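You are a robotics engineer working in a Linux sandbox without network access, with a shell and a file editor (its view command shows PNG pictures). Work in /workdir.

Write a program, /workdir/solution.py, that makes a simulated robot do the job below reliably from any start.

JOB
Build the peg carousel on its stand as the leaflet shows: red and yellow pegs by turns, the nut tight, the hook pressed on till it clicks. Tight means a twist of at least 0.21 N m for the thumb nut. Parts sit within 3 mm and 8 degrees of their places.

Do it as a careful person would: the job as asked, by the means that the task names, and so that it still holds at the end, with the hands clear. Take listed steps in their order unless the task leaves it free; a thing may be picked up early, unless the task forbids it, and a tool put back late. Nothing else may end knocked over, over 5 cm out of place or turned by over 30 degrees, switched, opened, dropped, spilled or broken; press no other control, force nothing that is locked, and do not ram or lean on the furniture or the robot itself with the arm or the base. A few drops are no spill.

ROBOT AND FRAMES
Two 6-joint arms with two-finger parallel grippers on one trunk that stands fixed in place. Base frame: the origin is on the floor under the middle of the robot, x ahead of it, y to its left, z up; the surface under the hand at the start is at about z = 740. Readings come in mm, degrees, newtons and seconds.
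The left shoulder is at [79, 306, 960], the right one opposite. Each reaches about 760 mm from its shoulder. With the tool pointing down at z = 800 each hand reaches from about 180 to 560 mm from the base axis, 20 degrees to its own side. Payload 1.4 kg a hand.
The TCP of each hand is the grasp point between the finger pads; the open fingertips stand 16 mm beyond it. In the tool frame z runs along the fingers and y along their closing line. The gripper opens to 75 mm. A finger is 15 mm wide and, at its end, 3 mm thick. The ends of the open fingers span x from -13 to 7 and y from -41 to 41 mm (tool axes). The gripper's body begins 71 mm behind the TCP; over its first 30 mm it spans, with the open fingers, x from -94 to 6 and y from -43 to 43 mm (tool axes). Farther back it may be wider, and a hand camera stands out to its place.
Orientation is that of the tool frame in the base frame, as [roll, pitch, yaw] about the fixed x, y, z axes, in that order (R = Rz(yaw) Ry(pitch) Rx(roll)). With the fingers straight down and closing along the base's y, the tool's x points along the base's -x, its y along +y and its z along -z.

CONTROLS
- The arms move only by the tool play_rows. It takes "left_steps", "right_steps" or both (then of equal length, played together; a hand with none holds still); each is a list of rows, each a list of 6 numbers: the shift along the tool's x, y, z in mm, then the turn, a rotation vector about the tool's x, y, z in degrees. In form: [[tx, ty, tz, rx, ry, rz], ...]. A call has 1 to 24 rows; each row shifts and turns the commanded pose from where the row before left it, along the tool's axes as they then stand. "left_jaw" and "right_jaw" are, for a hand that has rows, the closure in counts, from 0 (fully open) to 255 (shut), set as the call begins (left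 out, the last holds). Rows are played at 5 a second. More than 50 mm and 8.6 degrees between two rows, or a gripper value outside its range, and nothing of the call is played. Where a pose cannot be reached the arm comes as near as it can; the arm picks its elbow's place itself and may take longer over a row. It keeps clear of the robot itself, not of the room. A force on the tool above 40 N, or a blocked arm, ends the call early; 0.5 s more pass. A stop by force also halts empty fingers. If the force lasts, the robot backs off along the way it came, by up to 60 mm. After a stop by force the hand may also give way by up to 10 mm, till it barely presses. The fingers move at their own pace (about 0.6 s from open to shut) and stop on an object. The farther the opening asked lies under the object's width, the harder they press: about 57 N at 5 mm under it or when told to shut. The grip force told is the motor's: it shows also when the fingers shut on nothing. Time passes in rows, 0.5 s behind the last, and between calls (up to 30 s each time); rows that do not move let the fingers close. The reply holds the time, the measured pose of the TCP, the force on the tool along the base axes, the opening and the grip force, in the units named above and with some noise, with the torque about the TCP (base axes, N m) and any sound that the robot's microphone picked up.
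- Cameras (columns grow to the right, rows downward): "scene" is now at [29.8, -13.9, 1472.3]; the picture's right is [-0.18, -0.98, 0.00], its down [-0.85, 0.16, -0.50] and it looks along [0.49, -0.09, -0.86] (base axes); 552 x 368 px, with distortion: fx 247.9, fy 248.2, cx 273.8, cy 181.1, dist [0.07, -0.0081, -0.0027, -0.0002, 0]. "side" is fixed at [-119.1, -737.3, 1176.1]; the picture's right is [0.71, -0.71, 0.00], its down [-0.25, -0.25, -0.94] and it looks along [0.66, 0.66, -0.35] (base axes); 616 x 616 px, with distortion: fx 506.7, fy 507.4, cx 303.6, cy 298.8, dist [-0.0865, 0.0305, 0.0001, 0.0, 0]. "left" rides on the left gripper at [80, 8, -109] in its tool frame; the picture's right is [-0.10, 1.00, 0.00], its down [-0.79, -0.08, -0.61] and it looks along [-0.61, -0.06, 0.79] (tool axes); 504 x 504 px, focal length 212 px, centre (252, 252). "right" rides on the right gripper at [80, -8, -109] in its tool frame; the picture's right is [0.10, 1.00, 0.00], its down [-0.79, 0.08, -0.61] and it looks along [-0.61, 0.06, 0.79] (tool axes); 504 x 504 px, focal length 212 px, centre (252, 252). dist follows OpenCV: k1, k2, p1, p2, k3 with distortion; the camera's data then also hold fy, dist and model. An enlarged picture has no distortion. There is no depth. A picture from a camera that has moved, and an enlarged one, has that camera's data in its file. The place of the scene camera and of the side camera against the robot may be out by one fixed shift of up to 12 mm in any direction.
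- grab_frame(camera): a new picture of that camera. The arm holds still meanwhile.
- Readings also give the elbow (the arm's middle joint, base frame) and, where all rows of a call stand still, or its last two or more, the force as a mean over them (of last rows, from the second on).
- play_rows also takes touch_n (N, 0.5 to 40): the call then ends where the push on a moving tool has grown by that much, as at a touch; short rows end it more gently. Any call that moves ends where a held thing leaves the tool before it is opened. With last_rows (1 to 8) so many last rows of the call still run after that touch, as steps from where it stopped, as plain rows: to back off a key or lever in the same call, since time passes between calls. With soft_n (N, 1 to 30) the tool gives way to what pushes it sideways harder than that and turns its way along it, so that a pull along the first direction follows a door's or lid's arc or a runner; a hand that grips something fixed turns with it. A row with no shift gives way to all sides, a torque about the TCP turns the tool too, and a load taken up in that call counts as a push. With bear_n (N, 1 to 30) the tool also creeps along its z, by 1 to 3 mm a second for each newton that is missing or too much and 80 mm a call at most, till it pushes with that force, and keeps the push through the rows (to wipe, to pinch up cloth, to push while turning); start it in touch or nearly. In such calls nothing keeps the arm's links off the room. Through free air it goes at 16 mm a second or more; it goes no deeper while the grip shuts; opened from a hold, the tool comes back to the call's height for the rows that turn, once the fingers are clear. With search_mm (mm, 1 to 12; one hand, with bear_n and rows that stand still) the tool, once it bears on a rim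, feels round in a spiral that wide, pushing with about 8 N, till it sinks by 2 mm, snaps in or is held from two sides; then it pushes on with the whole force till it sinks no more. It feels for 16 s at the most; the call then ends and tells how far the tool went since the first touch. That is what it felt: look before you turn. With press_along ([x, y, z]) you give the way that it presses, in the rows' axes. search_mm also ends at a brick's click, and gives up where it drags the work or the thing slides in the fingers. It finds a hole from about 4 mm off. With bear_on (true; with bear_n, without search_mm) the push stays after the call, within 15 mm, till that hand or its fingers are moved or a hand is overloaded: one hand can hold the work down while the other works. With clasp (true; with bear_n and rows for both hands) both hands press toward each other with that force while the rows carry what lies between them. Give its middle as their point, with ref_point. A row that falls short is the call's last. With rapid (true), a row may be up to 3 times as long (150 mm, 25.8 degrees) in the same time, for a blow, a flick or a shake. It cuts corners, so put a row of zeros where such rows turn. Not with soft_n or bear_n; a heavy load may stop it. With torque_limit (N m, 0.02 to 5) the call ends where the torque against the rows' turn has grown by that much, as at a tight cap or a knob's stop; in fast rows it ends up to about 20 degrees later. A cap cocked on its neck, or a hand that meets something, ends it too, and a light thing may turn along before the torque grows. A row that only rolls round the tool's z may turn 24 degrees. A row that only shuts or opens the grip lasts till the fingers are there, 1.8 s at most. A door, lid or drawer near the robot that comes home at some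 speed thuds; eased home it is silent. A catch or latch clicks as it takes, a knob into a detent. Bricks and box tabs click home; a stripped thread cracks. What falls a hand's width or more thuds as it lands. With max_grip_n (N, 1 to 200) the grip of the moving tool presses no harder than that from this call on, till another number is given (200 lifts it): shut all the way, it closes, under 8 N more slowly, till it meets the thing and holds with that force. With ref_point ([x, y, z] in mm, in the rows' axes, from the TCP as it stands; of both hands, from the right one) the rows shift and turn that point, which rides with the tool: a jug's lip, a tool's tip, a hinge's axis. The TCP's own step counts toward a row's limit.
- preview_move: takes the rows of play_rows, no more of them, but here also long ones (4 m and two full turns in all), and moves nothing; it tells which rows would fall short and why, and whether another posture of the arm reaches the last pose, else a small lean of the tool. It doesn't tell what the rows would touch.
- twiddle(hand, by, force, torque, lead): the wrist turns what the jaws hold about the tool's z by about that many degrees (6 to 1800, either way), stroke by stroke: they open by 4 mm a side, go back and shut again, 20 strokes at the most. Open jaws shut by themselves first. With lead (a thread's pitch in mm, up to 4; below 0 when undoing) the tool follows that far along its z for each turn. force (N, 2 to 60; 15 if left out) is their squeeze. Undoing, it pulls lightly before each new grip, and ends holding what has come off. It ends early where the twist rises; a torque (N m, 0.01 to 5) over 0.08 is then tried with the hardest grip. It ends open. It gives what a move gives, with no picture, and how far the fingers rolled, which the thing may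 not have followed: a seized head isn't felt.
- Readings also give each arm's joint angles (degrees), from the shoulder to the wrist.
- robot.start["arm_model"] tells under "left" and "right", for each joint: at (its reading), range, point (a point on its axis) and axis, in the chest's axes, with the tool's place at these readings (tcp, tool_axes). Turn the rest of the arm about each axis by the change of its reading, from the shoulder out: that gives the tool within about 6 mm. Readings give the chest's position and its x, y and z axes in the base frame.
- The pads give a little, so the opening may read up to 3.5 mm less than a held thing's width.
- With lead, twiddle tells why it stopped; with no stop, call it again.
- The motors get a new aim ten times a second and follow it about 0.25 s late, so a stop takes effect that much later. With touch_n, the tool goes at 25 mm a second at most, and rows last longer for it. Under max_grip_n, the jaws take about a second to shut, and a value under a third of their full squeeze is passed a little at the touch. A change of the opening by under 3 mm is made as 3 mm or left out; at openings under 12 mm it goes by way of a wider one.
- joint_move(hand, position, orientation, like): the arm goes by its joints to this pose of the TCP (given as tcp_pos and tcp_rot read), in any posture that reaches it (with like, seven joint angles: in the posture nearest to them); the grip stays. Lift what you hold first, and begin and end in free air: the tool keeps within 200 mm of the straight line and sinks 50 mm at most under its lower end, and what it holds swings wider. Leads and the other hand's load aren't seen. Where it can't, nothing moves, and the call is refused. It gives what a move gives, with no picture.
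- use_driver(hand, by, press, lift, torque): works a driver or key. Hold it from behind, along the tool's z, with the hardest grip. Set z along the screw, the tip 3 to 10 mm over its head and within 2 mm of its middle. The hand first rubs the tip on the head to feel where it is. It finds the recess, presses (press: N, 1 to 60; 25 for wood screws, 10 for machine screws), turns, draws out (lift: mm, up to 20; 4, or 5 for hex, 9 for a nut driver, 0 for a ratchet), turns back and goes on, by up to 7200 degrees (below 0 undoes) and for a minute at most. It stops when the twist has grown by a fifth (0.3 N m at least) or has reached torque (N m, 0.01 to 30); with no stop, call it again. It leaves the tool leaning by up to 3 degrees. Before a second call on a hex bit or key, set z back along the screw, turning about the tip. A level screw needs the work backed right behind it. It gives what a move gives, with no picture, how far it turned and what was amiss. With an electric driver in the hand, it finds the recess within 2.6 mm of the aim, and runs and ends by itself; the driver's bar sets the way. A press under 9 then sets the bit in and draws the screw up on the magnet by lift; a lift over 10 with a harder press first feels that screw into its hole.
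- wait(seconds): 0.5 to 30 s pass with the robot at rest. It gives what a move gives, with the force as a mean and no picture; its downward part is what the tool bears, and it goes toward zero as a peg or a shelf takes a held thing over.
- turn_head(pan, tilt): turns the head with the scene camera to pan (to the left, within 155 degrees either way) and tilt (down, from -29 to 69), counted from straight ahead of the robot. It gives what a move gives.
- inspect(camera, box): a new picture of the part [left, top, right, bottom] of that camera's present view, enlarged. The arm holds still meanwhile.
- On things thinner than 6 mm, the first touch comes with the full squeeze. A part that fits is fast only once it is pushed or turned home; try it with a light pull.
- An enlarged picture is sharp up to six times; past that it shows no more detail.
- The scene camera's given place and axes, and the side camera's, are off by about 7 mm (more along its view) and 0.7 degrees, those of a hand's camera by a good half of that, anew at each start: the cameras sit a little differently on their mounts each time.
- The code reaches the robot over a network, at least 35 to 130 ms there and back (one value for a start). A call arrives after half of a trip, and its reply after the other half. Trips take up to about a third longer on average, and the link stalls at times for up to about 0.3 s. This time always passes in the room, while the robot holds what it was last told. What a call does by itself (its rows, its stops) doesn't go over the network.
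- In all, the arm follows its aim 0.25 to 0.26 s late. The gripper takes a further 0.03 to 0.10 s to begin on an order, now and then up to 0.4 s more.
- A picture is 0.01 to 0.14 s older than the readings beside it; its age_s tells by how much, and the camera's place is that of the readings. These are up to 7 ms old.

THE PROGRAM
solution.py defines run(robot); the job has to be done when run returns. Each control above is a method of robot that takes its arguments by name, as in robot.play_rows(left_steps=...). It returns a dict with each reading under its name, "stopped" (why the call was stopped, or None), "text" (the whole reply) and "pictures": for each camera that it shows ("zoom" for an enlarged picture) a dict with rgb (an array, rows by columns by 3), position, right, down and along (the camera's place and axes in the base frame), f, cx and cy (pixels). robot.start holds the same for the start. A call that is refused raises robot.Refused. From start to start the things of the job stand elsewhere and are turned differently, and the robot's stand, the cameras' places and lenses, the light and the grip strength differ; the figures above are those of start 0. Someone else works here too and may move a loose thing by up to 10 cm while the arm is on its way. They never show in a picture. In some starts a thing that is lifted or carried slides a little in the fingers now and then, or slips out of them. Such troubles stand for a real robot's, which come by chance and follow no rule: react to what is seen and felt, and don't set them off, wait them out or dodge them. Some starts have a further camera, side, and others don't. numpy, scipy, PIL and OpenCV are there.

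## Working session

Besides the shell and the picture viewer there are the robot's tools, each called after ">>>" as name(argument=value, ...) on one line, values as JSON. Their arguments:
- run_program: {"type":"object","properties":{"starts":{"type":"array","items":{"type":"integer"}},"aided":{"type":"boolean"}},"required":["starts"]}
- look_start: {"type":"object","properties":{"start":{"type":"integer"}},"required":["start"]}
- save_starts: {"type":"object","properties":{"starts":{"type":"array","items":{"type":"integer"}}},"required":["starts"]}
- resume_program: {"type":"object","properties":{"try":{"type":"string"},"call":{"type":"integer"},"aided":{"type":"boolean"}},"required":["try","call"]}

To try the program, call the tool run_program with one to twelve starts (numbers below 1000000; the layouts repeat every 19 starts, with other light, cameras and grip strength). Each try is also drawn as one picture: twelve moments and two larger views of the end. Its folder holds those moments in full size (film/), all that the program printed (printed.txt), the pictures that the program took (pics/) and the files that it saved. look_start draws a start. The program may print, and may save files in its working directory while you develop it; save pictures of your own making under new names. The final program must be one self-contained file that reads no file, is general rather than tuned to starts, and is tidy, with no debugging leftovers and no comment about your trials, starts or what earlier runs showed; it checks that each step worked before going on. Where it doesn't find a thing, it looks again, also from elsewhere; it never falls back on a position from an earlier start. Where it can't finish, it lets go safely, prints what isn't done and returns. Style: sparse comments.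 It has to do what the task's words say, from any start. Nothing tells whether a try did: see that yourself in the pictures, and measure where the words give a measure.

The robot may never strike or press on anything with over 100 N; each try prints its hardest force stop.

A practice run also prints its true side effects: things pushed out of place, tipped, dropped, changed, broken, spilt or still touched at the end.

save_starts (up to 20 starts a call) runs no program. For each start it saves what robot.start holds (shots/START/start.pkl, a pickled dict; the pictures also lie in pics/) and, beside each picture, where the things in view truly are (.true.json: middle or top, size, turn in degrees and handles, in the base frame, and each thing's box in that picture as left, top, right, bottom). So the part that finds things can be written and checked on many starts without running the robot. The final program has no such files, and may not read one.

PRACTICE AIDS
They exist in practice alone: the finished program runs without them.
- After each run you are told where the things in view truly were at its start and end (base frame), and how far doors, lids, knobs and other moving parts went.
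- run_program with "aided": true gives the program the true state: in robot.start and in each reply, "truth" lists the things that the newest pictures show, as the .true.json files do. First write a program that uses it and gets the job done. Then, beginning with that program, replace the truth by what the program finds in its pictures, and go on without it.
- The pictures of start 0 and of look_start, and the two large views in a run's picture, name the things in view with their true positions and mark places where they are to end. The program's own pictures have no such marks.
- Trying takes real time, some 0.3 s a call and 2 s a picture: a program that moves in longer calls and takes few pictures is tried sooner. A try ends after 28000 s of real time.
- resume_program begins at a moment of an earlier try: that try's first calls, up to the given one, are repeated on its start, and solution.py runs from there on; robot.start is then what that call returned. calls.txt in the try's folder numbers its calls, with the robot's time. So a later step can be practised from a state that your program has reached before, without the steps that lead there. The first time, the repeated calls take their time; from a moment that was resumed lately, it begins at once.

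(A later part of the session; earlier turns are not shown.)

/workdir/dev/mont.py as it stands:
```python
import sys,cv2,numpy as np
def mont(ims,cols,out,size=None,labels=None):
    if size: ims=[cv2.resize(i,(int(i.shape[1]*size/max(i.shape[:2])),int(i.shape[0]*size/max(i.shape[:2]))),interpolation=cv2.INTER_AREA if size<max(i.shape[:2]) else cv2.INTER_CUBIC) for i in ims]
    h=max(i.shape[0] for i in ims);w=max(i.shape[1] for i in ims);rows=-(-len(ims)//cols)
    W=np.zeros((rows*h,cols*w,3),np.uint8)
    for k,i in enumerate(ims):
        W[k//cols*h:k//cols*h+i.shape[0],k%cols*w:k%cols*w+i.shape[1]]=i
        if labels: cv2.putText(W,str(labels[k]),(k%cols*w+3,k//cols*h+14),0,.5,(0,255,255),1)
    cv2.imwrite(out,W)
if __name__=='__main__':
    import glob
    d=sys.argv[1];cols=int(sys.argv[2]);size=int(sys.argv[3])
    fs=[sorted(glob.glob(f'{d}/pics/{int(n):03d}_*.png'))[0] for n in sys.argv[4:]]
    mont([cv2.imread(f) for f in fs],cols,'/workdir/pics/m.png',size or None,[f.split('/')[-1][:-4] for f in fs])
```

```bash
cd /workdir; cat src/i_see.py src/j_skill.py
```

```text
# ---------------------------------------------------------------- looking and moving

PARK = {hand: np.array([side * 95, -10, 105, 80, 0, 0.0]) for hand, side in zip(HANDS, (1, -1))}
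LIFTS = [np.zeros(6)] + [a * np.array(v) for a in (5, 10, 16, 24, 34) for v in ((0, -1, 0, 0.6, 0, 0), (0, -1.9, 1.5, 0.4, 0, 0))]


class Trouble(Exception):
    """A step didn't work out."""


def ease(s):
    s = np.clip(s, 0, 1)
    return s * s * (3 - 2 * s)


class Worker:
    """Surveys the table, looks with the hands and moves them about."""

    def __init__(self, robot):
        self.rig = Rig(robot)
        self.arms = self.rig.arms
        self.world = self.planner = self.scene = None
        self.rng = np.random.default_rng(1)

    def begin(self):
        for hand, arm in self.arms.items():
            arm.follow(np.linspace(arm.q, PARK[hand], 17)[1:])
        for pan, tilt in ((0, 57), (20, 52), (-20, 52), (0, 45), (0, 65)):
            self.rig.call('turn_head', pan=pan, tilt=tilt)
            height, width = self.rig.robot.start['pictures']['scene']['rgb'].shape[:2]
            self.frame = np.array([width, height])
            wide = self.rig.picture('scene', [0, 0, width, height])
            kit = find_kit(wide, 749.0)
            if kit is not None:
                break
        else:
            raise Trouble('the stand was not found')
        self.rig.kit = kit
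        self.scene = View(wide, inv(kit) @ camera_pose(wide))
        white_balance(self.scene)
        self.survey()
        for arm in self.arms.values():
            self.calibrate(arm)

    def scene_view(self):
        """An enlarged picture of the whole work area from the head."""
        wide = self.rig.picture('scene', [0, 0, *self.frame])
        uv = View(wide, self.scene.T).pixel(block(WORK_X, WORK_Y, (TABLE_Z, 80)))
        low, high, tile = np.maximum(uv.min(0), 0), np.minimum(uv.max(0), self.frame), np.array([120, 80])
        counts = np.ceil((high - low - tile) / (tile - 15)).astype(int) + 1
        corners = [np.linspace(a, b, n).astype(int) for a, b, n in zip(low, high - tile, counts)]
        tiles = [self.rig.picture('scene', [x, y, x + tile[0], y + tile[1]]) for x in corners[0] for y in corners[1]]
        view = View(mosaic(wide, tiles), self.scene.T, self.scene.gains)
        white_balance(view)
        others = self.world.bodies()[2:] if self.world else []
        fit_camera(view, [(STAND, STILL)], others, inv(view.T)[:3, 3], [(view.T, spread(8, 1))], [10, 6, 3, 2, 2])
        self.scene = view
        return view

    def survey(self):
        """Park the hands, check what is built and find all loose parts."""
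        for arm in self.arms.values():
            self.park(arm)
        view = self.scene_view()
        clutter, hidden = find_clutter(view)
        if self.world is None:
            self.world = World(self.rig.kit, clutter)
            self.planner = Planner(self.arms, self.world)
        world, before = self.world, self.world.parts
        world.parts = [p for p in before if p.place]
        self.fit_hub([view], [8, 4, 2])
        world.parts = [p for p in world.parts if self.sits([view], p)]
        hidden |= ~area_mask(view, WORK_X, WORK_Y, (TABLE_Z, 40))
        for kind, count in COUNTS.items():
            found = find_parts(view, kind, count - sum(p.kind == kind for p in world.parts), world.bodies(), hidden)
            for part in found:
                for old in before:
                    if old.kind == kind and not old.place and np.linalg.norm(apply(old.lay, old.shape.centre) - part.centre) < 25:
                        part.moves, part.failed = old.moves, old.failed
            world.parts += found
        note('survey', [(p.kind, p.centre.round().tolist()) for p in world.parts if not p.place], view=view, bodies=world.bodies())  #DBG

    def sits(self, views, part):
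        """Whether a part that was put in its place is seen there."""
        px = window(views[0], part.centre, 1)[2]
        T, _, support = fit_body(views, part.shape, part.T, [(part.T, spread(1.5, 3))],
                                 np.clip(np.array([4, 2]) * px, 2.5, 16), self.world.bodies(part))
        off = offset_from(T, part.T, part.shape.centre)
        note('sits', part.place, off, support)  #DBG
        return support[0] > 0.35 and np.linalg.norm(off[:3]) < 4.5

    def refit(self, part, views, info):
        """Fit a part's pose anew, if the views show it well enough."""
        px = window(views[-1], part.centre, 1)[2]
        T, _, support = fit_body(views, part.shape, part.T, [(part.T, info)],
                                 np.clip(np.array([4, 2, 1]) * px, 2.5, 20), self.world.bodies(part))
        note('refit', part.kind, support, offset_from(T, part.T, part.shape.centre), view=views[-1], bodies=[(part.shape, T)])  #DBG
        if support[0] > 0.4:
            part.T = T
        return support[0] > 0.4

    def fit_hub(self, views, reaches):
        world = self.world
        others = [b for b in world.bodies() if b[0] is not HUB]
        T, _, support = fit_body(views, HUB, world.hub, [(STILL, spread([1.5, 1.5, 0.05], [0.05, 0.05, 4]))], reaches, others)
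        if support[0] > 0.4:
            world.move_hub(T)
        note('hub', to_vec(T), support)  #DBG

    # ---- hand cameras

    def hand_view(self, arm, box=None):
        bodies = gripper_bodies(STILL, arm.width)
        return View(self.rig.picture(arm.hand, box), arm.tool() @ arm.mount, arm.gains,
                    [(shape, inv(arm.mount) @ T) for shape, T in bodies])

    def zoom(self, arm, wide, points, least=110):
        """An enlarged picture of some points that a wide one shows."""
        uv = np.clip(wide.pixel(points), 0, wide.w)
        size = int(np.clip(np.ptp(uv, axis=0).max() + 16, least, wide.w))
        corner = np.clip((uv.min(0) + uv.max(0) - size) / 2, 0, wide.w - size).astype(int)
        return self.hand_view(arm, [*corner, *(corner + size)])

    def look(self, arm):
        """A wide picture from a hand. The stand in it tells where the hand truly is."""
        kit, world = self.rig.kit, self.world
        covariance = arm.cal.expect(arm.q, kit)
        view = self.hand_view(arm)
        arm.gains = white_balance(view)
        expected, sigma = view.T, np.sqrt(np.diag(covariance))
        doubt = view.f * (np.linalg.norm(sigma[:3]) / 200 + np.radians(np.linalg.norm(sigma[3:])))
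        reaches = [r for r in (22, 14, 9) if r < 2 * doubt] + [6, 4, 2.5]
        blind = view.blind
        view.blind = blind + ([(arm.held.shape, inv(arm.grip @ arm.mount))] if arm.held else [])
        other, best = self.arms[OTHER[arm.hand]], (0.0, None, None)
        hiding = [p.body for p in world.loose()] + gripper_bodies(other.tool(), other.width)
        for attempt in range(14 if doubt > 12 else 5):
            if attempt == 1:
                covariance = arm.cal.expect(arm.q, kit, 2.0)
            jolt = self.rng.multivariate_normal(np.zeros(6), covariance) * (attempt > 1) * (1 + 0.05 * attempt)
            view.T = nudged(expected, jolt, arm.tool()[:3, 3])
            info, support, count = fit_camera(view, world.built(), hiding, inv(arm.mount)[:3, 3],
                                              [(expected, np.linalg.inv(covariance))], reaches if attempt == 0 else [16, 10, 6, 4, 2.5])
            if count > 40 and support > best[0] - 0.02 * (attempt == 1):
                best = (support, view.T, info)
            if best[0] > 0.68 or (count < 30 and doubt < 12):
                break
        view.located = best[0] > 0.5
        if view.located:
            arm.cal.learn(arm.q, kit, best[1] @ inv(arm.mount), best[2])
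        view.T, view.blind = arm.tool() @ arm.mount, blind
        note('look', arm.hand, 'sup %.2f n %d tries %d doubt %.0f' % (best[0], count, attempt, doubt), offset_from(view.T, expected, inv(arm.mount)[:3, 3]), view=view, bodies=world.bodies())  #DBG
        return view

    def fit_mount(self, arm):
        """Find the camera's place on the hand from the fingers in its picture."""
        view = self.hand_view(arm, [162, 162, 342, 342])
        view.T, view.blind = arm.mount, []
        view.maps[DARK] = ramp(view.image.mean(2), *(np.percentile(view.image.mean(2), [60, 8]) @ [[0.7, 0.3], [0.3, 0.7]])).astype(np.float32)
        fingers = gripper_bodies(STILL, arm.width)[1:]
        _, support, _ = fit_camera(view, fingers, [], ORIGIN, [(arm.mount, spread([2.5, 2.5, 5], 0.3, arm.mount))], [32, 24, 14, 8, 4, 3])
        note('mount', arm.hand, to_vec(inv(arm.mount) @ view.T), '%.2f' % support, view=view, bodies=fingers)  #DBG
        if support > 0.7:
            arm.mount = view.T
        return support > 0.7

    def outlook(self, arm, spot, distance, tilt, roll=0.0):
        """The joints at which a hand's camera looks at a spot, or None."""
        way = spot - apply(inv(self.rig.kit), ARM_BASE[arm.hand])
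        R = rot(EZ, np.degrees(np.arctan2(way[1], way[0]))) @ rot(EY, -tilt) @ DOWN @ rot(EZ, roll)
        q, margin = arm.joints(pose(R, spot - R @ arm.mount[:3, 2] * distance))
        return q if margin > 3 and self.room(arm, q[None])[0] > 14 else None

    def calibrate(self, arm):
        side = 1 if arm.hand == 'left' else -1
        if arm.width < 74:
            arm.jaw(75)
        for x, y, tilt in ((-70, 510, -5), (-120, 500, -15), (20, 520, 0), (-70, 560, 10), (190, 250, 5)):
            q = self.outlook(arm, np.array([x, side * y, TABLE_Z]), 190, tilt)
            if q is not None:
                self.travel(arm, q)
                if self.fit_mount(arm):
                    break
        located = 0
        for y, distance, tilt, roll in ((40, 230, 5, 0), (130, 190, 25, 60), (130, 190, 10, -60), (0, 170, 30, 0), (200, 200, 0, 0), (0, 260, 15, 0)):
            q = self.outlook(arm, np.array([-30, side * y, 40]), distance, tilt, roll)
            if q is not None and located < 3:
                self.travel(arm, q)
                located += self.look(arm).located
        if not located:
            raise Trouble(f'the {arm.hand} camera does not find the stand')
        self.park(arm)

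    # ---- free motion

    def room(self, arm, path):
        """The room that a hand and its load have at joint positions."""
        T, cloud, other = arm.tool(path), self.world.cloud(), self.arms[OTHER[arm.hand]]
        cloud = np.r_[cloud, gripper_cloud(other.tool(), other.width)]
        if other.held:
            cloud = np.r_[cloud, cloud_of([(other.held.shape, other.load())], 2.0)]
        room = [gripper_room(T, arm.width, cloud), floor_room(T, arm.width), self.world.wrist_room(arm.hand, path)]
        if arm.held:
            X = T @ inv(arm.grip)
            P = apply(X, arm.held.shape.corners)
            room += [part_room(arm.held.kind, X, cloud), (P[..., 2] - floor_height(P)).min(1)]
        return np.min(room, 0)

    def way(self, arm, start, goal):
        """The joint path with the least lift that has room, and by how much it falls short of that."""
        s = np.linspace(0, 1, 160)[:, None]
        best = (NEVER, None)
        for lift in LIFTS:
            along = ease((s - 0.12) / 0.76) if lift.any() else s
            path = start + (goal - start) * along + lift * ease(np.minimum(s, 1 - s) / 0.3)
            path = np.clip(path, np.minimum(LOW, np.minimum(start, goal)), np.maximum(HIGH, np.maximum(start, goal)))
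            T = fk(arm.hand, path)
            step = to_vec(inv(T[:-1]) @ T[1:])
            length = np.r_[0, np.cumsum(np.maximum(np.linalg.norm(step[:, :3], axis=1), 5.5 * np.linalg.norm(step[:, 3:], axis=1)))]

            def at(distances):
                return np.array([np.interp(distances, length, joint) for joint in path.T]).T

            d = np.linspace(0, length[-1], int(length[-1] / 12) + 2)
            room = self.room(arm, at(d))
            short = (np.minimum(14, np.minimum(room[0] + 0.2 * d, room[-1] + 0.2 * d[::-1]) - 1.5) - room).max()
            if short < best[0]:
                count = int(length[-1] / 30) + 3
                u = np.arange(1, count + 1) / count
                best = (short, at(length[-1] * (0.45 * u + 0.55 * ease(u))))
            if short <= 0:
                break
        return best

    def travel(self, arm, goal):
        if np.abs(goal - arm.q).max() < 0.3:
            return
        short, path = self.way(arm, arm.q, goal)
        for middle in ((0.0, 95.0, 60.0), (-20.0, 110.0, 60.0), (10.0, 60.0, 70.0)) if short > 0 else ():
            via = np.r_[(arm.q[0] + goal[0]) / 2, middle, 0, (arm.q[5] + goal[5]) / 2]
            first, second = self.way(arm, arm.q, via), self.way(arm, via, goal)
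            if short > 0 and max(first[0], second[0]) < short and self.room(arm, via[None])[0] > 14:
                short, path = max(first[0], second[0]), np.r_[first[1], second[1]]
        note('travel', arm.hand, len(path), '%.1f' % short, goal.round())  #DBG
        if short > 9:
            raise Trouble('no free way')
        stopped = arm.follow(np.r_[path, path[-1:]])
        if stopped:
            raise Trouble(stopped)

    def park(self, arm):
        if np.abs(arm.q - PARK[arm.hand]).max() > 4:
            self.travel(arm, PARK[arm.hand])


# ---------------------------------------------------------------- taking parts up and putting them down

GRIP_FORCE, DRAG_FORCE = 40, 4.0


def centred(grip, planned):
    """A grip as the closing fingers leave it: square to them and in their middle."""
    R = swing(grip[:3, 1], planned[:3, 1]) @ grip[:3, :3]
    return pose(R, grip[:3, 3] + planned[:3, 1] * (planned[:3, 1] @ (planned[:3, 3] - grip[:3, 3])))


def squared(grip):
    """The two grips that may come of closing on an arm's bar across its corners, with their grades."""
    middle, closing = SHAPES['arm'].solids[0].centre, grip[:3, 1]
    return [(turned(grip, swing(closing, axis * np.sign(axis @ closing)), middle), grade)
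            for axis, grade in ((EY, SURE), (EZ, INTERIM))]


def nearest_twin(kind, T, like):
    """Of the poses that look the same as T, the one nearest to another."""
    twins = {'arm': [0], 'hook': [0], 'red': [0, 180], 'yellow': [0, 180]}.get(kind, np.arange(360))
    twins = T @ pose(rot(EZ, np.array(twins, float)))
    return twins[np.einsum('nij,ij->n', twins[:, :3, :3], like[:3, :3]).argmax()]


class Handler(Worker):
    """Takes parts up, passes them on, slides them and puts them down."""

    def examine(self, arm, part):
        """Look closely at a loose part."""
        wide = self.look(arm)
        box = part.centre + block(*[(-0.7, 0.7)] * 3) * (part.shape.radius * 0.8 + 18)
        view = self.zoom(arm, wide, np.r_[box, apply(part.T, part.shape.corners)])
        others, colour = self.world.bodies(part), COLOURS[part.kind]
        alike = [(shape, T) for shape, T in others if (shape.colour == colour).any()]
        ignored = sum(silhouette(view, *body) for body in alike + [(shape, view.T @ T) for shape, T in view.blind]) > 0
        weight = evidence(view, colour, ignored)
        starts = [part.T] + guesses(view, part.kind, weight, part.centre)[:5]
        _, mean, support, found = best_pose(view, part.kind, weight, starts, others)
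        note('examine', part.kind, 'mean %.2f sup %.2f' % (mean, support), offset_from(found.T, part.T, part.shape.centre), view=view, bodies=[found.body])  #DBG
        if mean < 0.2 or support < 0.45:
            raise Trouble(f'a {part.kind} is not where it was')
        part.T = part.lay = nearest_twin(part.kind, found.T, part.T)

    def between_fingers(self, arm, part):
        """Whether a part still lies as it did, now that the open fingers stand round it."""
        view = self.hand_view(arm, [132, 132, 372, 372])
        others = self.world.bodies(part)
        shown, whole = (visible_edges(view, part.shape, part.T, hiding, 9999)[1].sum() for hiding in (others, ()))
        return shown < max(0.5 * whole, 12) or self.refit(part, [view], spread(1.5, 2))

    def approach(self, arm, T, opening):
        """Bring a hand to where it looks at a tool pose, with the other hand out of the way."""
        self.park(self.arms[OTHER[arm.hand]])
        if abs(arm.width - opening) > 5:
            arm.jaw(opening)
        self.travel(arm, arm.joints(backed(T, LOOK_BACK))[0])

    def close_on(self, arm, T, grasps, g, opening):
        """Shut the fingers on a part that is at pose T."""
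        arm.jaw(0, GRIP_FORCE)
        note('grip', 'width %.1f of %.1f' % (arm.width, grasps.width[g]), offset_from(arm.tool(), T @ grasps.T[g], ORIGIN))  #DBG
        if not -7 - 3 * (grasps.grade[g] == ROUGH) < arm.width - grasps.width[g] < 5 or arm.width < 3:
            arm.jaw(opening)
            arm.line(backed(arm.tool(), LOOK_BACK))
            raise Trouble('the fingers missed a part')
        arm.grip, arm.grade = centred(inv(T) @ arm.tool(), grasps.T[g]), grasps.grade[g]

    def pick(self, part, leg):
        """Take a part up. Returns False if it lies otherwise than the plan had it."""
        arm, grasps, cloud = self.arms[leg.hand], GRASPS[part.kind], self.world.cloud(part)
        grasp, width = grasps.T[leg.g], grasps.width[[leg.g]]
        planned = part.T @ grasp
        part.failed.append((leg.hand, grasp))
        self.approach(arm, planned, min(width[0] + 34, 75))
        self.examine(arm, part)
        T = part.T @ grasp
        T = shifted(T, EZ * np.clip(0.8 - floor_room(T[None], width + OPENINGS[0])[0], 0, 2.0))
        far, turn = gap(planned, T)
        (cost,), (opening,) = self.planner.access(T[None], width, cloud)
        lift, = self.planner.lifts(part, T[None], width, cloud)
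        if far > 8 or turn > 12 or cost == NEVER or not lift.any() or arm.joints(T)[1] < 0:
            note('replan', '%.1f %.1f' % (far, turn), cost, lift)  #DBG
            return False
        arm.jaw(opening)
        arm.line(backed(T, 30), step=8)
        arm.line(T, step=5)
        arm.settle(T, near=(1.0, 1.0, 0.8), lean=1.2, tries=6)
        if not self.between_fingers(arm, part):
            arm.line(backed(arm.tool(), LOOK_BACK), step=8)
            return False
        self.close_on(arm, part.T, grasps, leg.g, opening)
        arm.held, part.T, part.failed = part, None, []
        part.moves += 1
        if arm.line(shifted(arm.tool(), lift), step=5):
            raise Trouble(f'a {part.kind} does not come up')
        self.see_held(arm, [self.hand_view(arm)])
        return True

    def locate(self, views, shape, T, doubt, hiding):
        """Fit a part that may be well off a pose; hiding(T) tells what hides it. Returns the edge support and the pose."""
        views = [view.shaded(shape.solids[0].colour) for view in views]
        px = window(views[-1], apply(T, shape.centre), 1)[2]
        reaches, best = np.clip(np.array([6, 3, 1.5, 1]) * px, 2.5, 24), (-1.0, T)
        for attempt in range(16):
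            jolt = self.rng.multivariate_normal(np.zeros(6), np.linalg.inv(doubt)) * (attempt > 0) * (1 + attempt / 10)
            X = nudged(T, jolt, apply(T, shape.centre))
            for some in (reaches[:2], reaches[2:]):
                X, _, support = fit_body(views, shape, X, [(T, doubt / (1 + 3 * (attempt > 0)))], some, hiding(X))
            if support[0] > best[0] + 0.03:
                best = (support[0], X)
            if best[0] > 0.75 - attempt / 60:
                break
        return best

    def see_held(self, arm, views):
        """Find how the part sits in the fingers."""
        part, tool = arm.held, arm.tool()
        if arm.width < 3:
            raise Trouble(f'a {part.kind} slipped out')
        doubt = spread([2.5, 1.0, 2.5], [1.5, 6, 1.5], tool)
        if part.kind == 'hook':
            spin = np.r_[ORIGIN, 8 * arm.load()[:3, 2]]
            doubt = np.linalg.inv(np.linalg.inv(doubt) + np.outer(spin, spin))
        grips = squared(arm.grip) if arm.grade == ROUGH else [(arm.grip, arm.grade)]
        fits = [(*self.locate(views, part.shape, tool @ inv(grip), doubt, lambda _: ()), grade) for grip, grade in grips]
        support, T, grade = max(fits, key=lambda fit: fit[0])
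        note('held', part.kind, ['%.2f' % f[0] for f in fits], to_vec(inv(tool) @ T @ arm.grip), view=views[-1], bodies=[(part.shape, T)])  #DBG
        if support > 0.35:
            arm.grip, arm.grade = inv(T) @ tool, grade
        return support > 0.35

    def hand_over(self, giver, leg):
        """Pass the held part to the other hand, which is returned."""
        taker, part = self.arms[OTHER[giver.hand]], giver.held
        grasps, g = GRASPS[part.kind], leg.detail
        opening = grasps.width[g] + 14
        self.park(taker)
        self.travel(giver, giver.joints(leg.target @ giver.grip)[0])
        self.see_held(giver, [self.look(giver)])
        T = giver.load()
        taker.jaw(opening + 20)
        self.travel(taker, taker.joints(backed(T @ grasps.T[g], LOOK_BACK))[0])
        for back, doubt in ((22, spread(5, 3)), (0, spread(2, 2))):
            wide = self.look(taker) if back else self.hand_view(taker)
            near = self.zoom(taker, wide, apply(T, part.shape.corners[:, None] + block(*[(-10, 10)] * 3)).reshape(-1, 3))
            support, X = self.locate([near], part.shape, T, doubt, lambda X: gripper_bodies(X @ giver.grip, giver.width))
            note('offer', '%.2f' % support, offset_from(X, T, part.shape.centre), view=near, bodies=[(part.shape, X)] + gripper_bodies(X @ giver.grip, giver.width))  #DBG
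            if support < 0.45:
                taker.line(backed(taker.tool(), 30))
                raise Trouble('a hand does not see what the other offers')
            T = X
            taker.jaw(opening)
            taker.line(backed(T @ grasps.T[g], back), step=5)
        taker.settle(T @ grasps.T[g], near=(1.2, 1.2, 1.2), lean=1.5, tries=5)
        self.close_on(taker, T, grasps, g, opening)
        giver.jaw(giver.width + 12)
        giver.held, taker.held = None, part
        giver.line(backed(giver.tool(), LOOK_BACK), step=7)
        self.park(giver)
        self.see_held(taker, [self.hand_view(taker)])
        return taker

    def release(self, arm, T, place=None):
        part = arm.held
        arm.jaw(arm.width + 9)
        part.T, part.lay, part.place, arm.held = T, T, place, None
        arm.line(backed(arm.tool(), LOOK_BACK - 10), step=7)

    def put_down(self, arm, target):
        """Lay the held part on the mat."""
        self.park(self.arms[OTHER[arm.hand]])
        self.travel(arm, arm.joints(shifted(target, EZ * 25) @ arm.grip)[0])
        self.see_held(arm, [self.look(arm)])
        arm.line(shifted(target, EZ * 0.5) @ arm.grip, step=4)
        self.release(arm, target)

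    def slide(self, part, hand, T, shift):
        """Slide a part with the tips of the shut fingers, which first touch it at pose T."""
        arm, touch, pushing = self.arms[hand], inv(part.T) @ T, part.kind != 'cover'
        run_up = -RUN_UP * unit(shift) if pushing else 3 * EZ
        self.approach(arm, shifted(T, run_up), 40)
        self.examine(arm, part)
        moved = apply(part.T @ touch, TIP * EZ) - apply(T, TIP * EZ)
        if np.linalg.norm(moved) > (3 if pushing else 7):
            return
        # Between fixed things the fingers keep to their planned line.
        T = shifted(T, (moved @ unit(shift)) * unit(shift) if pushing else moved)
        arm.jaw(0, 10)
        arm.line(backed(shifted(T, run_up), 12), step=7)
        arm.line(shifted(T, run_up), step=4)
        arm.settle(shifted(T, run_up), TIP * EZ, near=(1.2, 1.2, 0.8), lean=1.5, tries=4)
        along = np.r_[np.zeros(3), np.linspace(0, 1, int(np.linalg.norm(shift) / 4) + 2)]
        path = arm.joints(shifted(np.array([T] * len(along)), along[:, None] * shift))[0]
        arm.follow([q + arm.lead(q, TIP * EZ, 0 if pushing else DRAG_FORCE * min(n / 3, 1)) for n, q in enumerate(path)],
                   free=False, touch_n=15)
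        note('slid', offset_from(arm.tool(), shifted(T, shift), TIP * EZ), arm.force)  #DBG
        arm.line(shifted(arm.tool(), -3 * unit(shift) if pushing else 6 * EZ), step=3)
        arm.line(backed(arm.tool(), LOOK_BACK), step=7)
        part.T = shifted(part.T, shift)
        self.survey()
```

```bash
cd /workdir; cat src/k_fasten.py src/l_job.py
```

```text
# ---------------------------------------------------------------- fitting parts

# The point of a part that goes in first, how far it goes in, and how well it has to be aimed.
MATE = {'arm': (0, 0, -10.4), 'red': (0, 0, -50), 'yellow': (0, 0, -50), 'cover': (0, 0, 0), 'nut': (0, 0, 0), 'hook': (0, 0, 0)}
ENTRY = {'arm': 10.4, 'red': 50.2, 'yellow': 50.2, **{kind: STUD_TOP - z for kind, z in STACK.items()}}
SLACK = {'arm': 0.35, 'red': 0.7, 'yellow': 0.7, 'cover': 0.45, 'nut': 0.45, 'hook': 0.4}
PITCH, TWIST, WRIST_FRICTION = 1.5, 0.29, 0.08


def nut_grip(tilt):
    """A grip that keeps the fingertips above the nut's underside."""
    R = rot(EY, tilt) @ DOWN
    return pose(R, [0, 0, 2.2 + 6 * abs(R[2, 0])] - R @ [1, 0, TIP])


class Fitter(Handler):
    """Fits parts to the carousel, screws the nut down and presses the hook home."""

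    def socket(self, place):
        """The part that takes a peg, or None where the hub does."""
        return next((p for p in self.world.parts if place[0] in PEGS and p.place == ('arm', place[1])), None)

    def seat(self, place, seat):
        """Where a pose on the ideal carousel lies on the real one."""
        base = self.socket(place)
        return (base.T @ inv(PLACES['arm'][base.place][0]) if base else self.world.hub) @ seat

    def sight(self, arm, place, seat):
        """Look at the held part and at its place. Returns the tool's pose for the part to sit there."""
        part, base = arm.held, self.socket(place)
        wide = self.look(arm)
        mouth = apply(self.seat(place, seat), MATE[part.kind]) + EZ * ENTRY[part.kind]
        around = np.array([apply(arm.load(), MATE[part.kind]), mouth, arm.tool()[:3, 3]])[:, None] + block(*[(-20, 20)] * 3)
        near = self.zoom(arm, wide, np.r_[around.reshape(-1, 3), apply(self.world.hub, HUB.corners) if part.kind == 'arm' else around[0]])
        self.see_held(arm, [wide, near])
        for view in (wide, near):
            view.blind = view.blind + [(part.shape, inv(arm.grip @ arm.mount))]
        if base:
            self.refit(base, [wide, near], spread([0.7, 1.5, 0.5], [0.5, 0.5, 1.5], base.T))
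        else:
            self.fit_hub([wide, near], [6, 4, 2.5])
        return self.seat(place, seat) @ arm.grip

    def insert(self, arm, place, seat, drop):
        """Bring the held part over its place and lower it in. Returns how high it stays."""
        kind = arm.held.kind
        self.park(self.arms[OTHER[arm.hand]])
        self.travel(arm, arm.joints(shifted(self.seat(place, seat), EZ * HOVER[kind]) @ arm.grip)[0])
        for nudge in (0, 0, 1, -1, 2, -2, 0, 3, -3, 1, -1):
            # A picture tells least along the line of sight, so further tries search that way.
            target = self.sight(arm, place, seat)
            target = shifted(target, nudge * 1.8 * SLACK[kind] * unit((target @ arm.mount)[:3, 2] * [1, 1, 0]))
            point = apply(inv(arm.grip), MATE[kind])
            above = shifted(target, EZ * (ENTRY[kind] + 2.5))
            arm.line(above, step=4)
            left = arm.settle(above, point, near=(*[SLACK[kind]] * 2, 1.0), lean=0.7)
            e0 = offset_from(arm.tool(), above, point)  #DBG
            arm.line(shifted(target, EZ * (ENTRY[kind] - 8)), step=1.7, free=False)
            high = offset_from(arm.tool(), target, point)
            note('enter', place, 'left %.1f' % left, e0, high, arm.force)  #DBG
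            if high[2] < ENTRY[kind] - 3:
                arm.line(shifted(target, EZ * (drop if kind in PEGS else -2.5)), step=3, free=False)
                high = offset_from(arm.tool(), target, point)
                note('down', high, arm.force)  #DBG
                return high[2]
            arm.line(shifted(arm.tool(), EZ * 5), step=2)
        raise Trouble(f'a {kind} does not go in')

    def fit(self, arm, place, seat, drop):
        """Put the held part in its place, let go and see that it sits."""
        part = arm.held
        high = self.insert(arm, place, seat, drop)
        if part.kind == 'hook':
            part.fast = self.press_home(arm)
        self.release(arm, shifted(self.seat(place, seat), EZ * high * (part.kind == 'nut')), place)
        wide = self.look(arm)
        if not self.sits([wide, self.zoom(arm, wide, apply(part.T, part.shape.corners))], part):
            raise Trouble(f'a {part.kind} does not sit')

    def bear(self, arm, point, forces):
        """Bear down with a point of the tool, with each of some forces in turn."""
        lead = arm.lead(arm.q, point, 1.0)
        return arm.play([arm.q + lead * f + np.where(lead > 0, arm.lag[1], arm.lag[0]) * np.minimum(np.abs(lead) * f, 1) for f in forces])

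    def best_stroke(self):
        """The hand and grip that turn the nut farthest in one go, with the first and the last angle."""
        yaws, cloud, best = np.arange(-360.0, 360, 5), self.world.cloud(), (0, None)
        for arm in self.arms.values():
            for tilt in np.arange(-45, 46, 5):
                T = self.world.hub @ pose(rot(EZ, yaws), EZ * STACK['nut']) @ nut_grip(tilt)
                q, margin = arm.joints(T)
                fine = (margin > 5) & (arm.joints(shifted(T, 40 * EZ))[1] > 0) & (self.world.wrist_room(arm.hand, q) > 15)
                if fine.any():
                    fine[fine] = gripper_room(shifted(T[fine], 6 * EZ), 46, cloud) > 3
                    ends = np.flatnonzero(np.diff(np.r_[0, fine, 0])).reshape(-1, 2)
                    for first, last in ends:
                        worth = min(yaws[last - 1] - yaws[first], 190) - abs(tilt)
                        best = max(best, (worth, (arm, nut_grip(tilt), yaws[last - 1], yaws[first])), key=lambda b: b[0])
        if best[1] is None:
            raise Trouble('no hand can turn the nut')
        return best[1]

    def nut_height(self, arm, nut):
        wide = self.look(arm)
        near = self.zoom(arm, wide, nut.centre + block(*[(-18, 18)] * 3))
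        if not self.refit(nut, [near], spread([1, 1, 3], 1)):
            raise Trouble('the nut is not seen on the stud')
        nut.T = pose(self.world.hub[:3, :3], nut.T[:3, 3])
        return nut.T[2, 3] - STACK['nut']

    def tighten(self, nut):
        """Run the nut down with a light grip, then twist it tight in small steps."""
        arm, grip, first, last = self.best_stroke()
        note('stroke', arm.hand, to_vec(grip), first, last)  #DBG
        self.park(self.arms[OTHER[arm.hand]])

        def at(yaws, sink=0.0):
            return shifted(nut.T @ pose(rot(EZ, yaws)) @ grip, np.multiply.outer(-np.asarray(sink), EZ))

        def sweep(a, b):
            return np.linspace(a, b, int(abs(b - a) / 8) + 2)[1:]

        arm.jaw(46)
        self.travel(arm, arm.joints(at(first, -30))[0])
        self.nut_height(arm, nut)
        arm.line(at(first), step=5)
        force, before = 40, np.inf
        for stroke in range(60):
            gap_left = self.nut_height(arm, nut)
            firm = gap_left < 0.8 or (gap_left < 1.6 and before - gap_left < 0.15)
            before = gap_left
            arm.settle(at(first), near=(1.0, 1.0, 0.7), lean=1.0)
            e0 = offset_from(arm.tool(), at(first), ORIGIN)  #DBG
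            arm.jaw(0, force if firm else 10)
            note('regrip', 'gap %.2f' % gap_left, firm, e0, offset_from(arm.tool(), at(first), ORIGIN), arm.width, arm.squeeze)  #DBG
            if firm:
                twist, end = self.twist(arm, at, first, last)
                if twist >= TWIST:
                    arm.jaw(46)
                    arm.line(shifted(arm.tool(), 30 * EZ), step=6)
                    nut.fast = True
                    return
                force = min(force + 10, 80) if twist > 0.12 else force
            else:
                end = max(last, first - max(gap_left - 0.2, 0.5) / PITCH * 360)
                yaws = sweep(first, end)
                path = arm.joints(at(yaws, (first - yaws) / 360 * PITCH))[0]
                arm.follow([q + arm.lead(q, ORIGIN, 2.0) for q in path], free=False)
                note('turned', first - end, offset_from(arm.tool(), at(end), ORIGIN), arm.force, arm.moment, arm.width)  #DBG
            arm.jaw(46)
            arm.follow(arm.joints(at(sweep(end, first), -1.0))[0])
        raise Trouble('the nut does not get tight')

    def twist(self, arm, at, yaw, last):
        """Turn the gripped nut step by step. Returns the twist that it stood, beyond the wrist's friction, and the angle."""
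        felt, most = [0.0, 0.0], 0.0
        while yaw > last + 3 and most < TWIST and most - max(felt[-4:]) < 0.08:
            yaw = max(yaw - (10 if max(felt[-2:]) < 0.1 and len(felt) > 4 else 3.5), last)
            arm.follow([arm.joints(at(yaw))[0]], free=False)
            felt.append(arm.moment[2] - WRIST_FRICTION)
            most = max(most, np.mean(felt[-3:]))
            note('twist', yaw, '%.2f' % felt[-1], offset_from(arm.tool(), at(yaw), ORIGIN), arm.width)  #DBG
        return most, yaw

    def press_home(self, arm):
        """Press the held hook down. Returns whether it clicked."""
        point, heard = inv(arm.grip)[:3, 3], self.rig.clicks
        T0 = arm.tool()  #DBG
        for force in range(6, 34, 3):
            self.bear(arm, point, [force - 2, force - 1, force])
            note('press', force, offset_from(arm.tool(), T0, point), arm.force, arm.moment)  #DBG
            if self.rig.clicks > heard:
                break
        self.bear(arm, point, [force * 0.6, force * 0.3, 0])
        return self.rig.clicks > heard


# ---------------------------------------------------------------- the job

class Builder(Fitter):
    """Decides what to do next, till the carousel stands."""

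    def open_places(self, kinds):
        filled = [p.place for p in self.world.parts]
        return [place for kind in kinds for place in PLACES[kind] if place not in filled]

    def seats(self, part):
        return [(place, T) for place in self.open_places([part.kind]) for T in PLACES[part.kind][place]]

    def plan(self, part, aside=False, holder=None):
        goals = np.array([self.seat(*seat) for seat in self.seats(part)])
        t = time.process_time()  #DBG
        leg = Route(self.planner, part, goals, holder).first_leg(aside)
        note('plan', part.kind, 'held' if holder else part.centre.round(), 'aside' * aside, leg.hand, leg.action, '%.1f' % leg.cost, 'cpu %.1f' % (time.process_time() - t))  #DBG
        return leg

    def move(self, part, leg, aside=False):
        """Take a part up and bring it to its place, or to a spot from where it gets there more easily."""
        if not self.pick(part, leg):
            return
        arm = self.arms[leg.hand]
        for _ in range(4):
            leg = self.plan(part, aside, arm)
            if leg.action == 'fit' and leg.cost < NEVER:
                return self.fit(arm, *self.seats(part)[leg.target], leg.detail)
            if leg.action == 'stop':
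                return self.put_down(arm, leg.target)
            if leg.action != 'pass':
                break
            arm = self.hand_over(arm, leg)
        raise Trouble(f'no way on with a {part.kind}')

    def shut_in(self, part):
        """Whether the growing carousel would make a part hard to get at."""
        if np.hypot(*part.centre[:2]) > 260 or part.moves > 2:
            return False
        cloud = self.world.cloud(part)
        later = self.planner.takes(part, np.r_[cloud, CAROUSELS[part.kind]]).min()
        return later > 3.2 and later > self.planner.takes(part, cloud).min() + 1.0

    def free(self, part):
        """Help a part that can't be taken: put a neighbour aside or slide it. Returns whether anything was tried."""
        near = [p for p in self.world.loose() if p is not part and np.linalg.norm(p.centre - part.centre) < 170]
        near.sort(key=lambda p: np.linalg.norm(p.centre - part.centre))
        for n, other in enumerate(near[:4]):
            if self.planner.takes(part, self.world.cloud(part, *near[:n + 1])).min() < NEVER:
                leg = self.plan(other, aside=True)
                if leg.cost < NEVER:
                    self.move(other, leg, aside=True)
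                    return True
        way = plan_slide(self.planner, part)
        if way:
            self.slide(part, *way)
        return bool(way)

    def advance(self):
        """Do the next thing. Returns False when nothing is left to do."""
        for step in STEPS:
            if self.open_places(step):
                break
            part = next(p for p in self.world.parts if p.kind in step and p.place)
            if part.kind == 'nut' and not part.fast:
                self.tighten(part)
                return True
        else:
            return False
        due = [p for p in self.world.loose() if p.kind in step]
        if step == STEPS[0]:
            for part in filter(self.shut_in, self.world.loose()):
                leg = self.plan(part, part not in due)
                if leg.cost < NEVER:
                    self.move(part, leg, part not in due)
                    return True
        if not due:
            raise Trouble(f'no {step[0]} is seen')
        ease = [self.planner.takes(p, self.world.cloud(p)).min() for p in due]
        due = [due[n] for n in np.argsort(ease)]
        best = (Leg(), None)
        for part in due:
            best = min(best, (self.plan(part), part), key=lambda b: b[0].cost)
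            if best[0].cost < 3.5:
                break
        if best[1]:
            self.move(best[1], best[0])
        elif not any(self.free(part) for part in due):
            raise Trouble(f'a {due[0].kind} is out of reach')
        return True

    def clear(self):
        """Get the hands free and away from the work."""
        for arm in self.arms.values():
            if arm.held and arm.width < 3:
                arm.held = None
            if self.room(arm, arm.q[None])[0] < 10:
                if arm.held:
                    arm.line(shifted(arm.tool(), 25 * EZ), step=4)
                else:
                    arm.jaw(min(arm.width + 9, 75))
                    arm.line(backed(arm.tool(), 40), step=5)
        for arm in self.arms.values():
            if arm.held:
                leg = self.plan(arm.held, True, arm)
                self.put_down(arm, leg.target if leg.action == 'stop' else arm.held.lay)

    def undone(self):
        missing = [f'{len(self.open_places([kind]))} x {kind} not in place' for kind in SHAPES if self.open_places([kind])]
        return missing + [f'{p.kind} not fast' for p in self.world.parts if p.kind in ('nut', 'hook') and p.place and not p.fast]

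    def build(self):
        """Work till a look at the whole shows the job done. Returns what is left undone."""
        troubled, troubles = False, 0
        for _ in range(120):
            save_state(self)  #DBG
            try:
                if troubled:
                    self.clear()
                    self.survey()
                    troubled = False
                elif not self.advance():
                    self.survey()
                    if not self.open_places(SHAPES):
                        break
            except Trouble as trouble:
                note('TROUBLE', trouble)  #DBG
                troubled, troubles = True, troubles + 1
                if troubles > 14:
                    break
        return self.undone()
```

```bash
cd /workdir; cat dev/lib.py dev/v.py dev/v2.py dev/c.py; ls runs/022_start5 | head -20; ls runs/022_start5 | wc -l
```

```text
import glob,pickle,sys,json,os
for _f in sorted(glob.glob('/workdir/src/[a-y]_*.py')): exec(compile(open(_f).read(),_f,'exec'))
sys.path.insert(0,'/workdir/dev')
from mont import mont
np.set_printoptions(precision=2,suppress=True,linewidth=170)
I4=np.eye(4)
def draw(v,items,up=1,col=(255,0,255),others=()):
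    im=cv2.resize(v.rgb[...,::-1].copy(),None,fx=up,fy=up,interpolation=cv2.INTER_CUBIC)
    for sh,T in items:
        k,_=visible_edges(v,sh,T,others,900)
        for p in v.pixel(apply(T,sh.P[k])): cv2.circle(im,tuple(np.int32(np.round(((p+.5)*up-.5)*16))),10,col,-1,cv2.LINE_AA,4)
    return im
def pics(run):
    L=pickle.load(open(f'/workdir/runs/{run}/log.pkl','rb'));out=[];last=L[0][2]
    for n,(name,k,r) in enumerate(L):
        if 'left_tcp_pos' in r: last=r
        if name in('inspect','grab_frame'): out.append((n,name,k['camera'],list(r['pictures'].values())[0],last))
    return out,L[0][2]
def load(s):
    o=pickle.load(open(sorted(glob.glob(f'/workdir/runs/01[12]_start{s}/out.pkl'))[-1],'rb'));K=find_kit(o['all'],749)
    m=mosaic(o['all'],[t for b,t in o['tiles']]);v=View(m,inv(K)@camera_pose(m));g=white_balance(v)
    H,sup,c=fit_camera(v,[(STAND,I4),(HUB,I4)],[],inv(v.T)[:3,3],[(v.T,spread(8,1))],[10,6,3,2,2])
    return o,K,v,sup
HUBS={0:(560,-100),1:(510,-100),8:(510,-100),2:(560,0),9:(560,0),12:(560,0),16:(560,0),3:(510,0),4:(510,50),6:(510,50),7:(510,50),11:(510,50),5:(460,200),10:(510,-50),18:(510,-50),13:(510,100),14:(560,-50),15:(510,150),17:(410,250)}
NAMES={'carousel arm':'arm','hub cover':'cover','red hanging peg':'red','yellow hanging peg':'yellow','thumb nut':'nut','swivel hook':'hook'}
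def survey(s):
    o,K,v,sup=load(s);sol,cov=find_clutter(v)
    ign=cov|~area_mask(v,WORK_X,WORK_Y,(TABLE_Z,40))
    known=[(STAND,I4),(HUB,I4)];parts=[]
    for kind in ('cover','hook','red','yellow','nut','arm'):
        f=find_parts(v,kind,COUNTS[kind],known,ign);parts+=f;known+=[p.body for p in f]
    return o,K,v,sol,parts
def nominal_mount(hand):
    s = 1 if hand == 'left' else -1
    along = unit([-80, -8 * s, 103.6]);right = unit(np.cross(EZ, along)) * -1
    return pose(np.c_[right, np.cross(along, right), along], [80, 8 * s, -109])
def note(*a,**k): pass
SH=dict(SHAPES,STAND=STAND,HUB=HUB,PALM=PALM,F1=FINGERS[1],F0=FINGERS[-1])
def rundir(s,n=None): return sorted(glob.glob(f'/workdir/runs/{"%03d"%n if n else "*"}_start{s}'))[-1]
def getview(d,n):
    o=pickle.load(open(f'{d}/v{n:03d}.pkl','rb'));rgb=cv2.imdecode(o['jpg'],1)[...,::-1].copy()
    v=View(dict(rgb=rgb,f=o['f'],cx=o['c'][0]+.5,cy=o['c'][1]+.5),o['T'],o['gains'],[(SH[k],T) for k,T in o['blind']])
    return v,[(SH[k],T) for k,T in o['bodies']]
def calls(d):
    out=[]
    with open(d+'/calls.pkl','rb') as f:
        while True:
            try: out.append(pickle.load(f))
            except EOFError: return out
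# v.py START[:RUN] cols size n n n ... (negative n: no overlay)
exec(open('/workdir/dev/lib.py').read().replace("'/workdir/src/[a-y]_*.py'","'/workdir/src/[a-f]_*.py'"))
a=sys.argv[1].split(':');d=rundir(a[0],int(a[1]) if len(a)>1 else None);ims=[]
for n in map(int,sys.argv[4:]):
    v,b=getview(d,abs(n));ims.append(draw(v,b if n>0 else [],2 if v.w<600 and int(sys.argv[3])>600 else 1))
mont(ims,int(sys.argv[2]),'/workdir/pics/m.png',int(sys.argv[3]),sys.argv[4:])
# v2.py cols size START[:RUN]/n ...
exec(open('/workdir/dev/lib.py').read().replace("'/workdir/src/[a-y]_*.py'","'/workdir/src/[a-f]_*.py'"))
ims=[]
for a in sys.argv[3:]:
    s,n=a.split('/');s=s.split(':');n=int(n);v,b=getview(rundir(s[0],int(s[1]) if len(s)>1 else None),abs(n));ims.append(draw(v,b if n>0 else [],2 if v.w<600 and int(sys.argv[2])>600 else 1))
mont(ims,int(sys.argv[1]),'/workdir/pics/m.png',int(sys.argv[2]),sys.argv[3:])
# c.py START[:RUN] first last : joint aims and readings per call
exec(open('/workdir/dev/lib.py').read().replace("'/workdir/src/[a-y]_*.py'","'/workdir/src/[a-b]_*.py'").replace("SH=dict","#"))
a=sys.argv[1].split(':');C=calls(rundir(a[0],int(a[1]) if len(a)>1 else None));prev=None
for c in C:
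    if 'left_tcp_pos' not in c['r']: continue
    for h in HANDS:
        if h+'_steps' in c['k'] and int(sys.argv[2])<=c['n']<=int(sys.argv[3]):
            q=ik(h,read_pose(c['r'],h))[0];aim=ik(h,c['aim'][h])[0];p=prev or c
            print(c['n'],h[0],len(c['k'][h+'_steps']),'daim',aim-ik(h,p['aim'][h])[0],'dq',q-ik(h,read_pose(p['r'],h))[0],'lag',aim-q,'F',c['r'][h+'_contact_force'],c['r'][h+'_width'],q.round() if c['n']==int(sys.argv[2]) else '')
    prev=c
calls.pkl
calls.txt
film
film.png
out.txt
pics
printed.txt
solution.py
state0034.pkl
state0062.pkl
state0107.pkl
state0130.pkl
state0164.pkl
state0198.pkl
state0218.pkl
state0263.pkl
state0321.pkl
state0332.pkl
state0341.pkl
state0350.pkl
119
```

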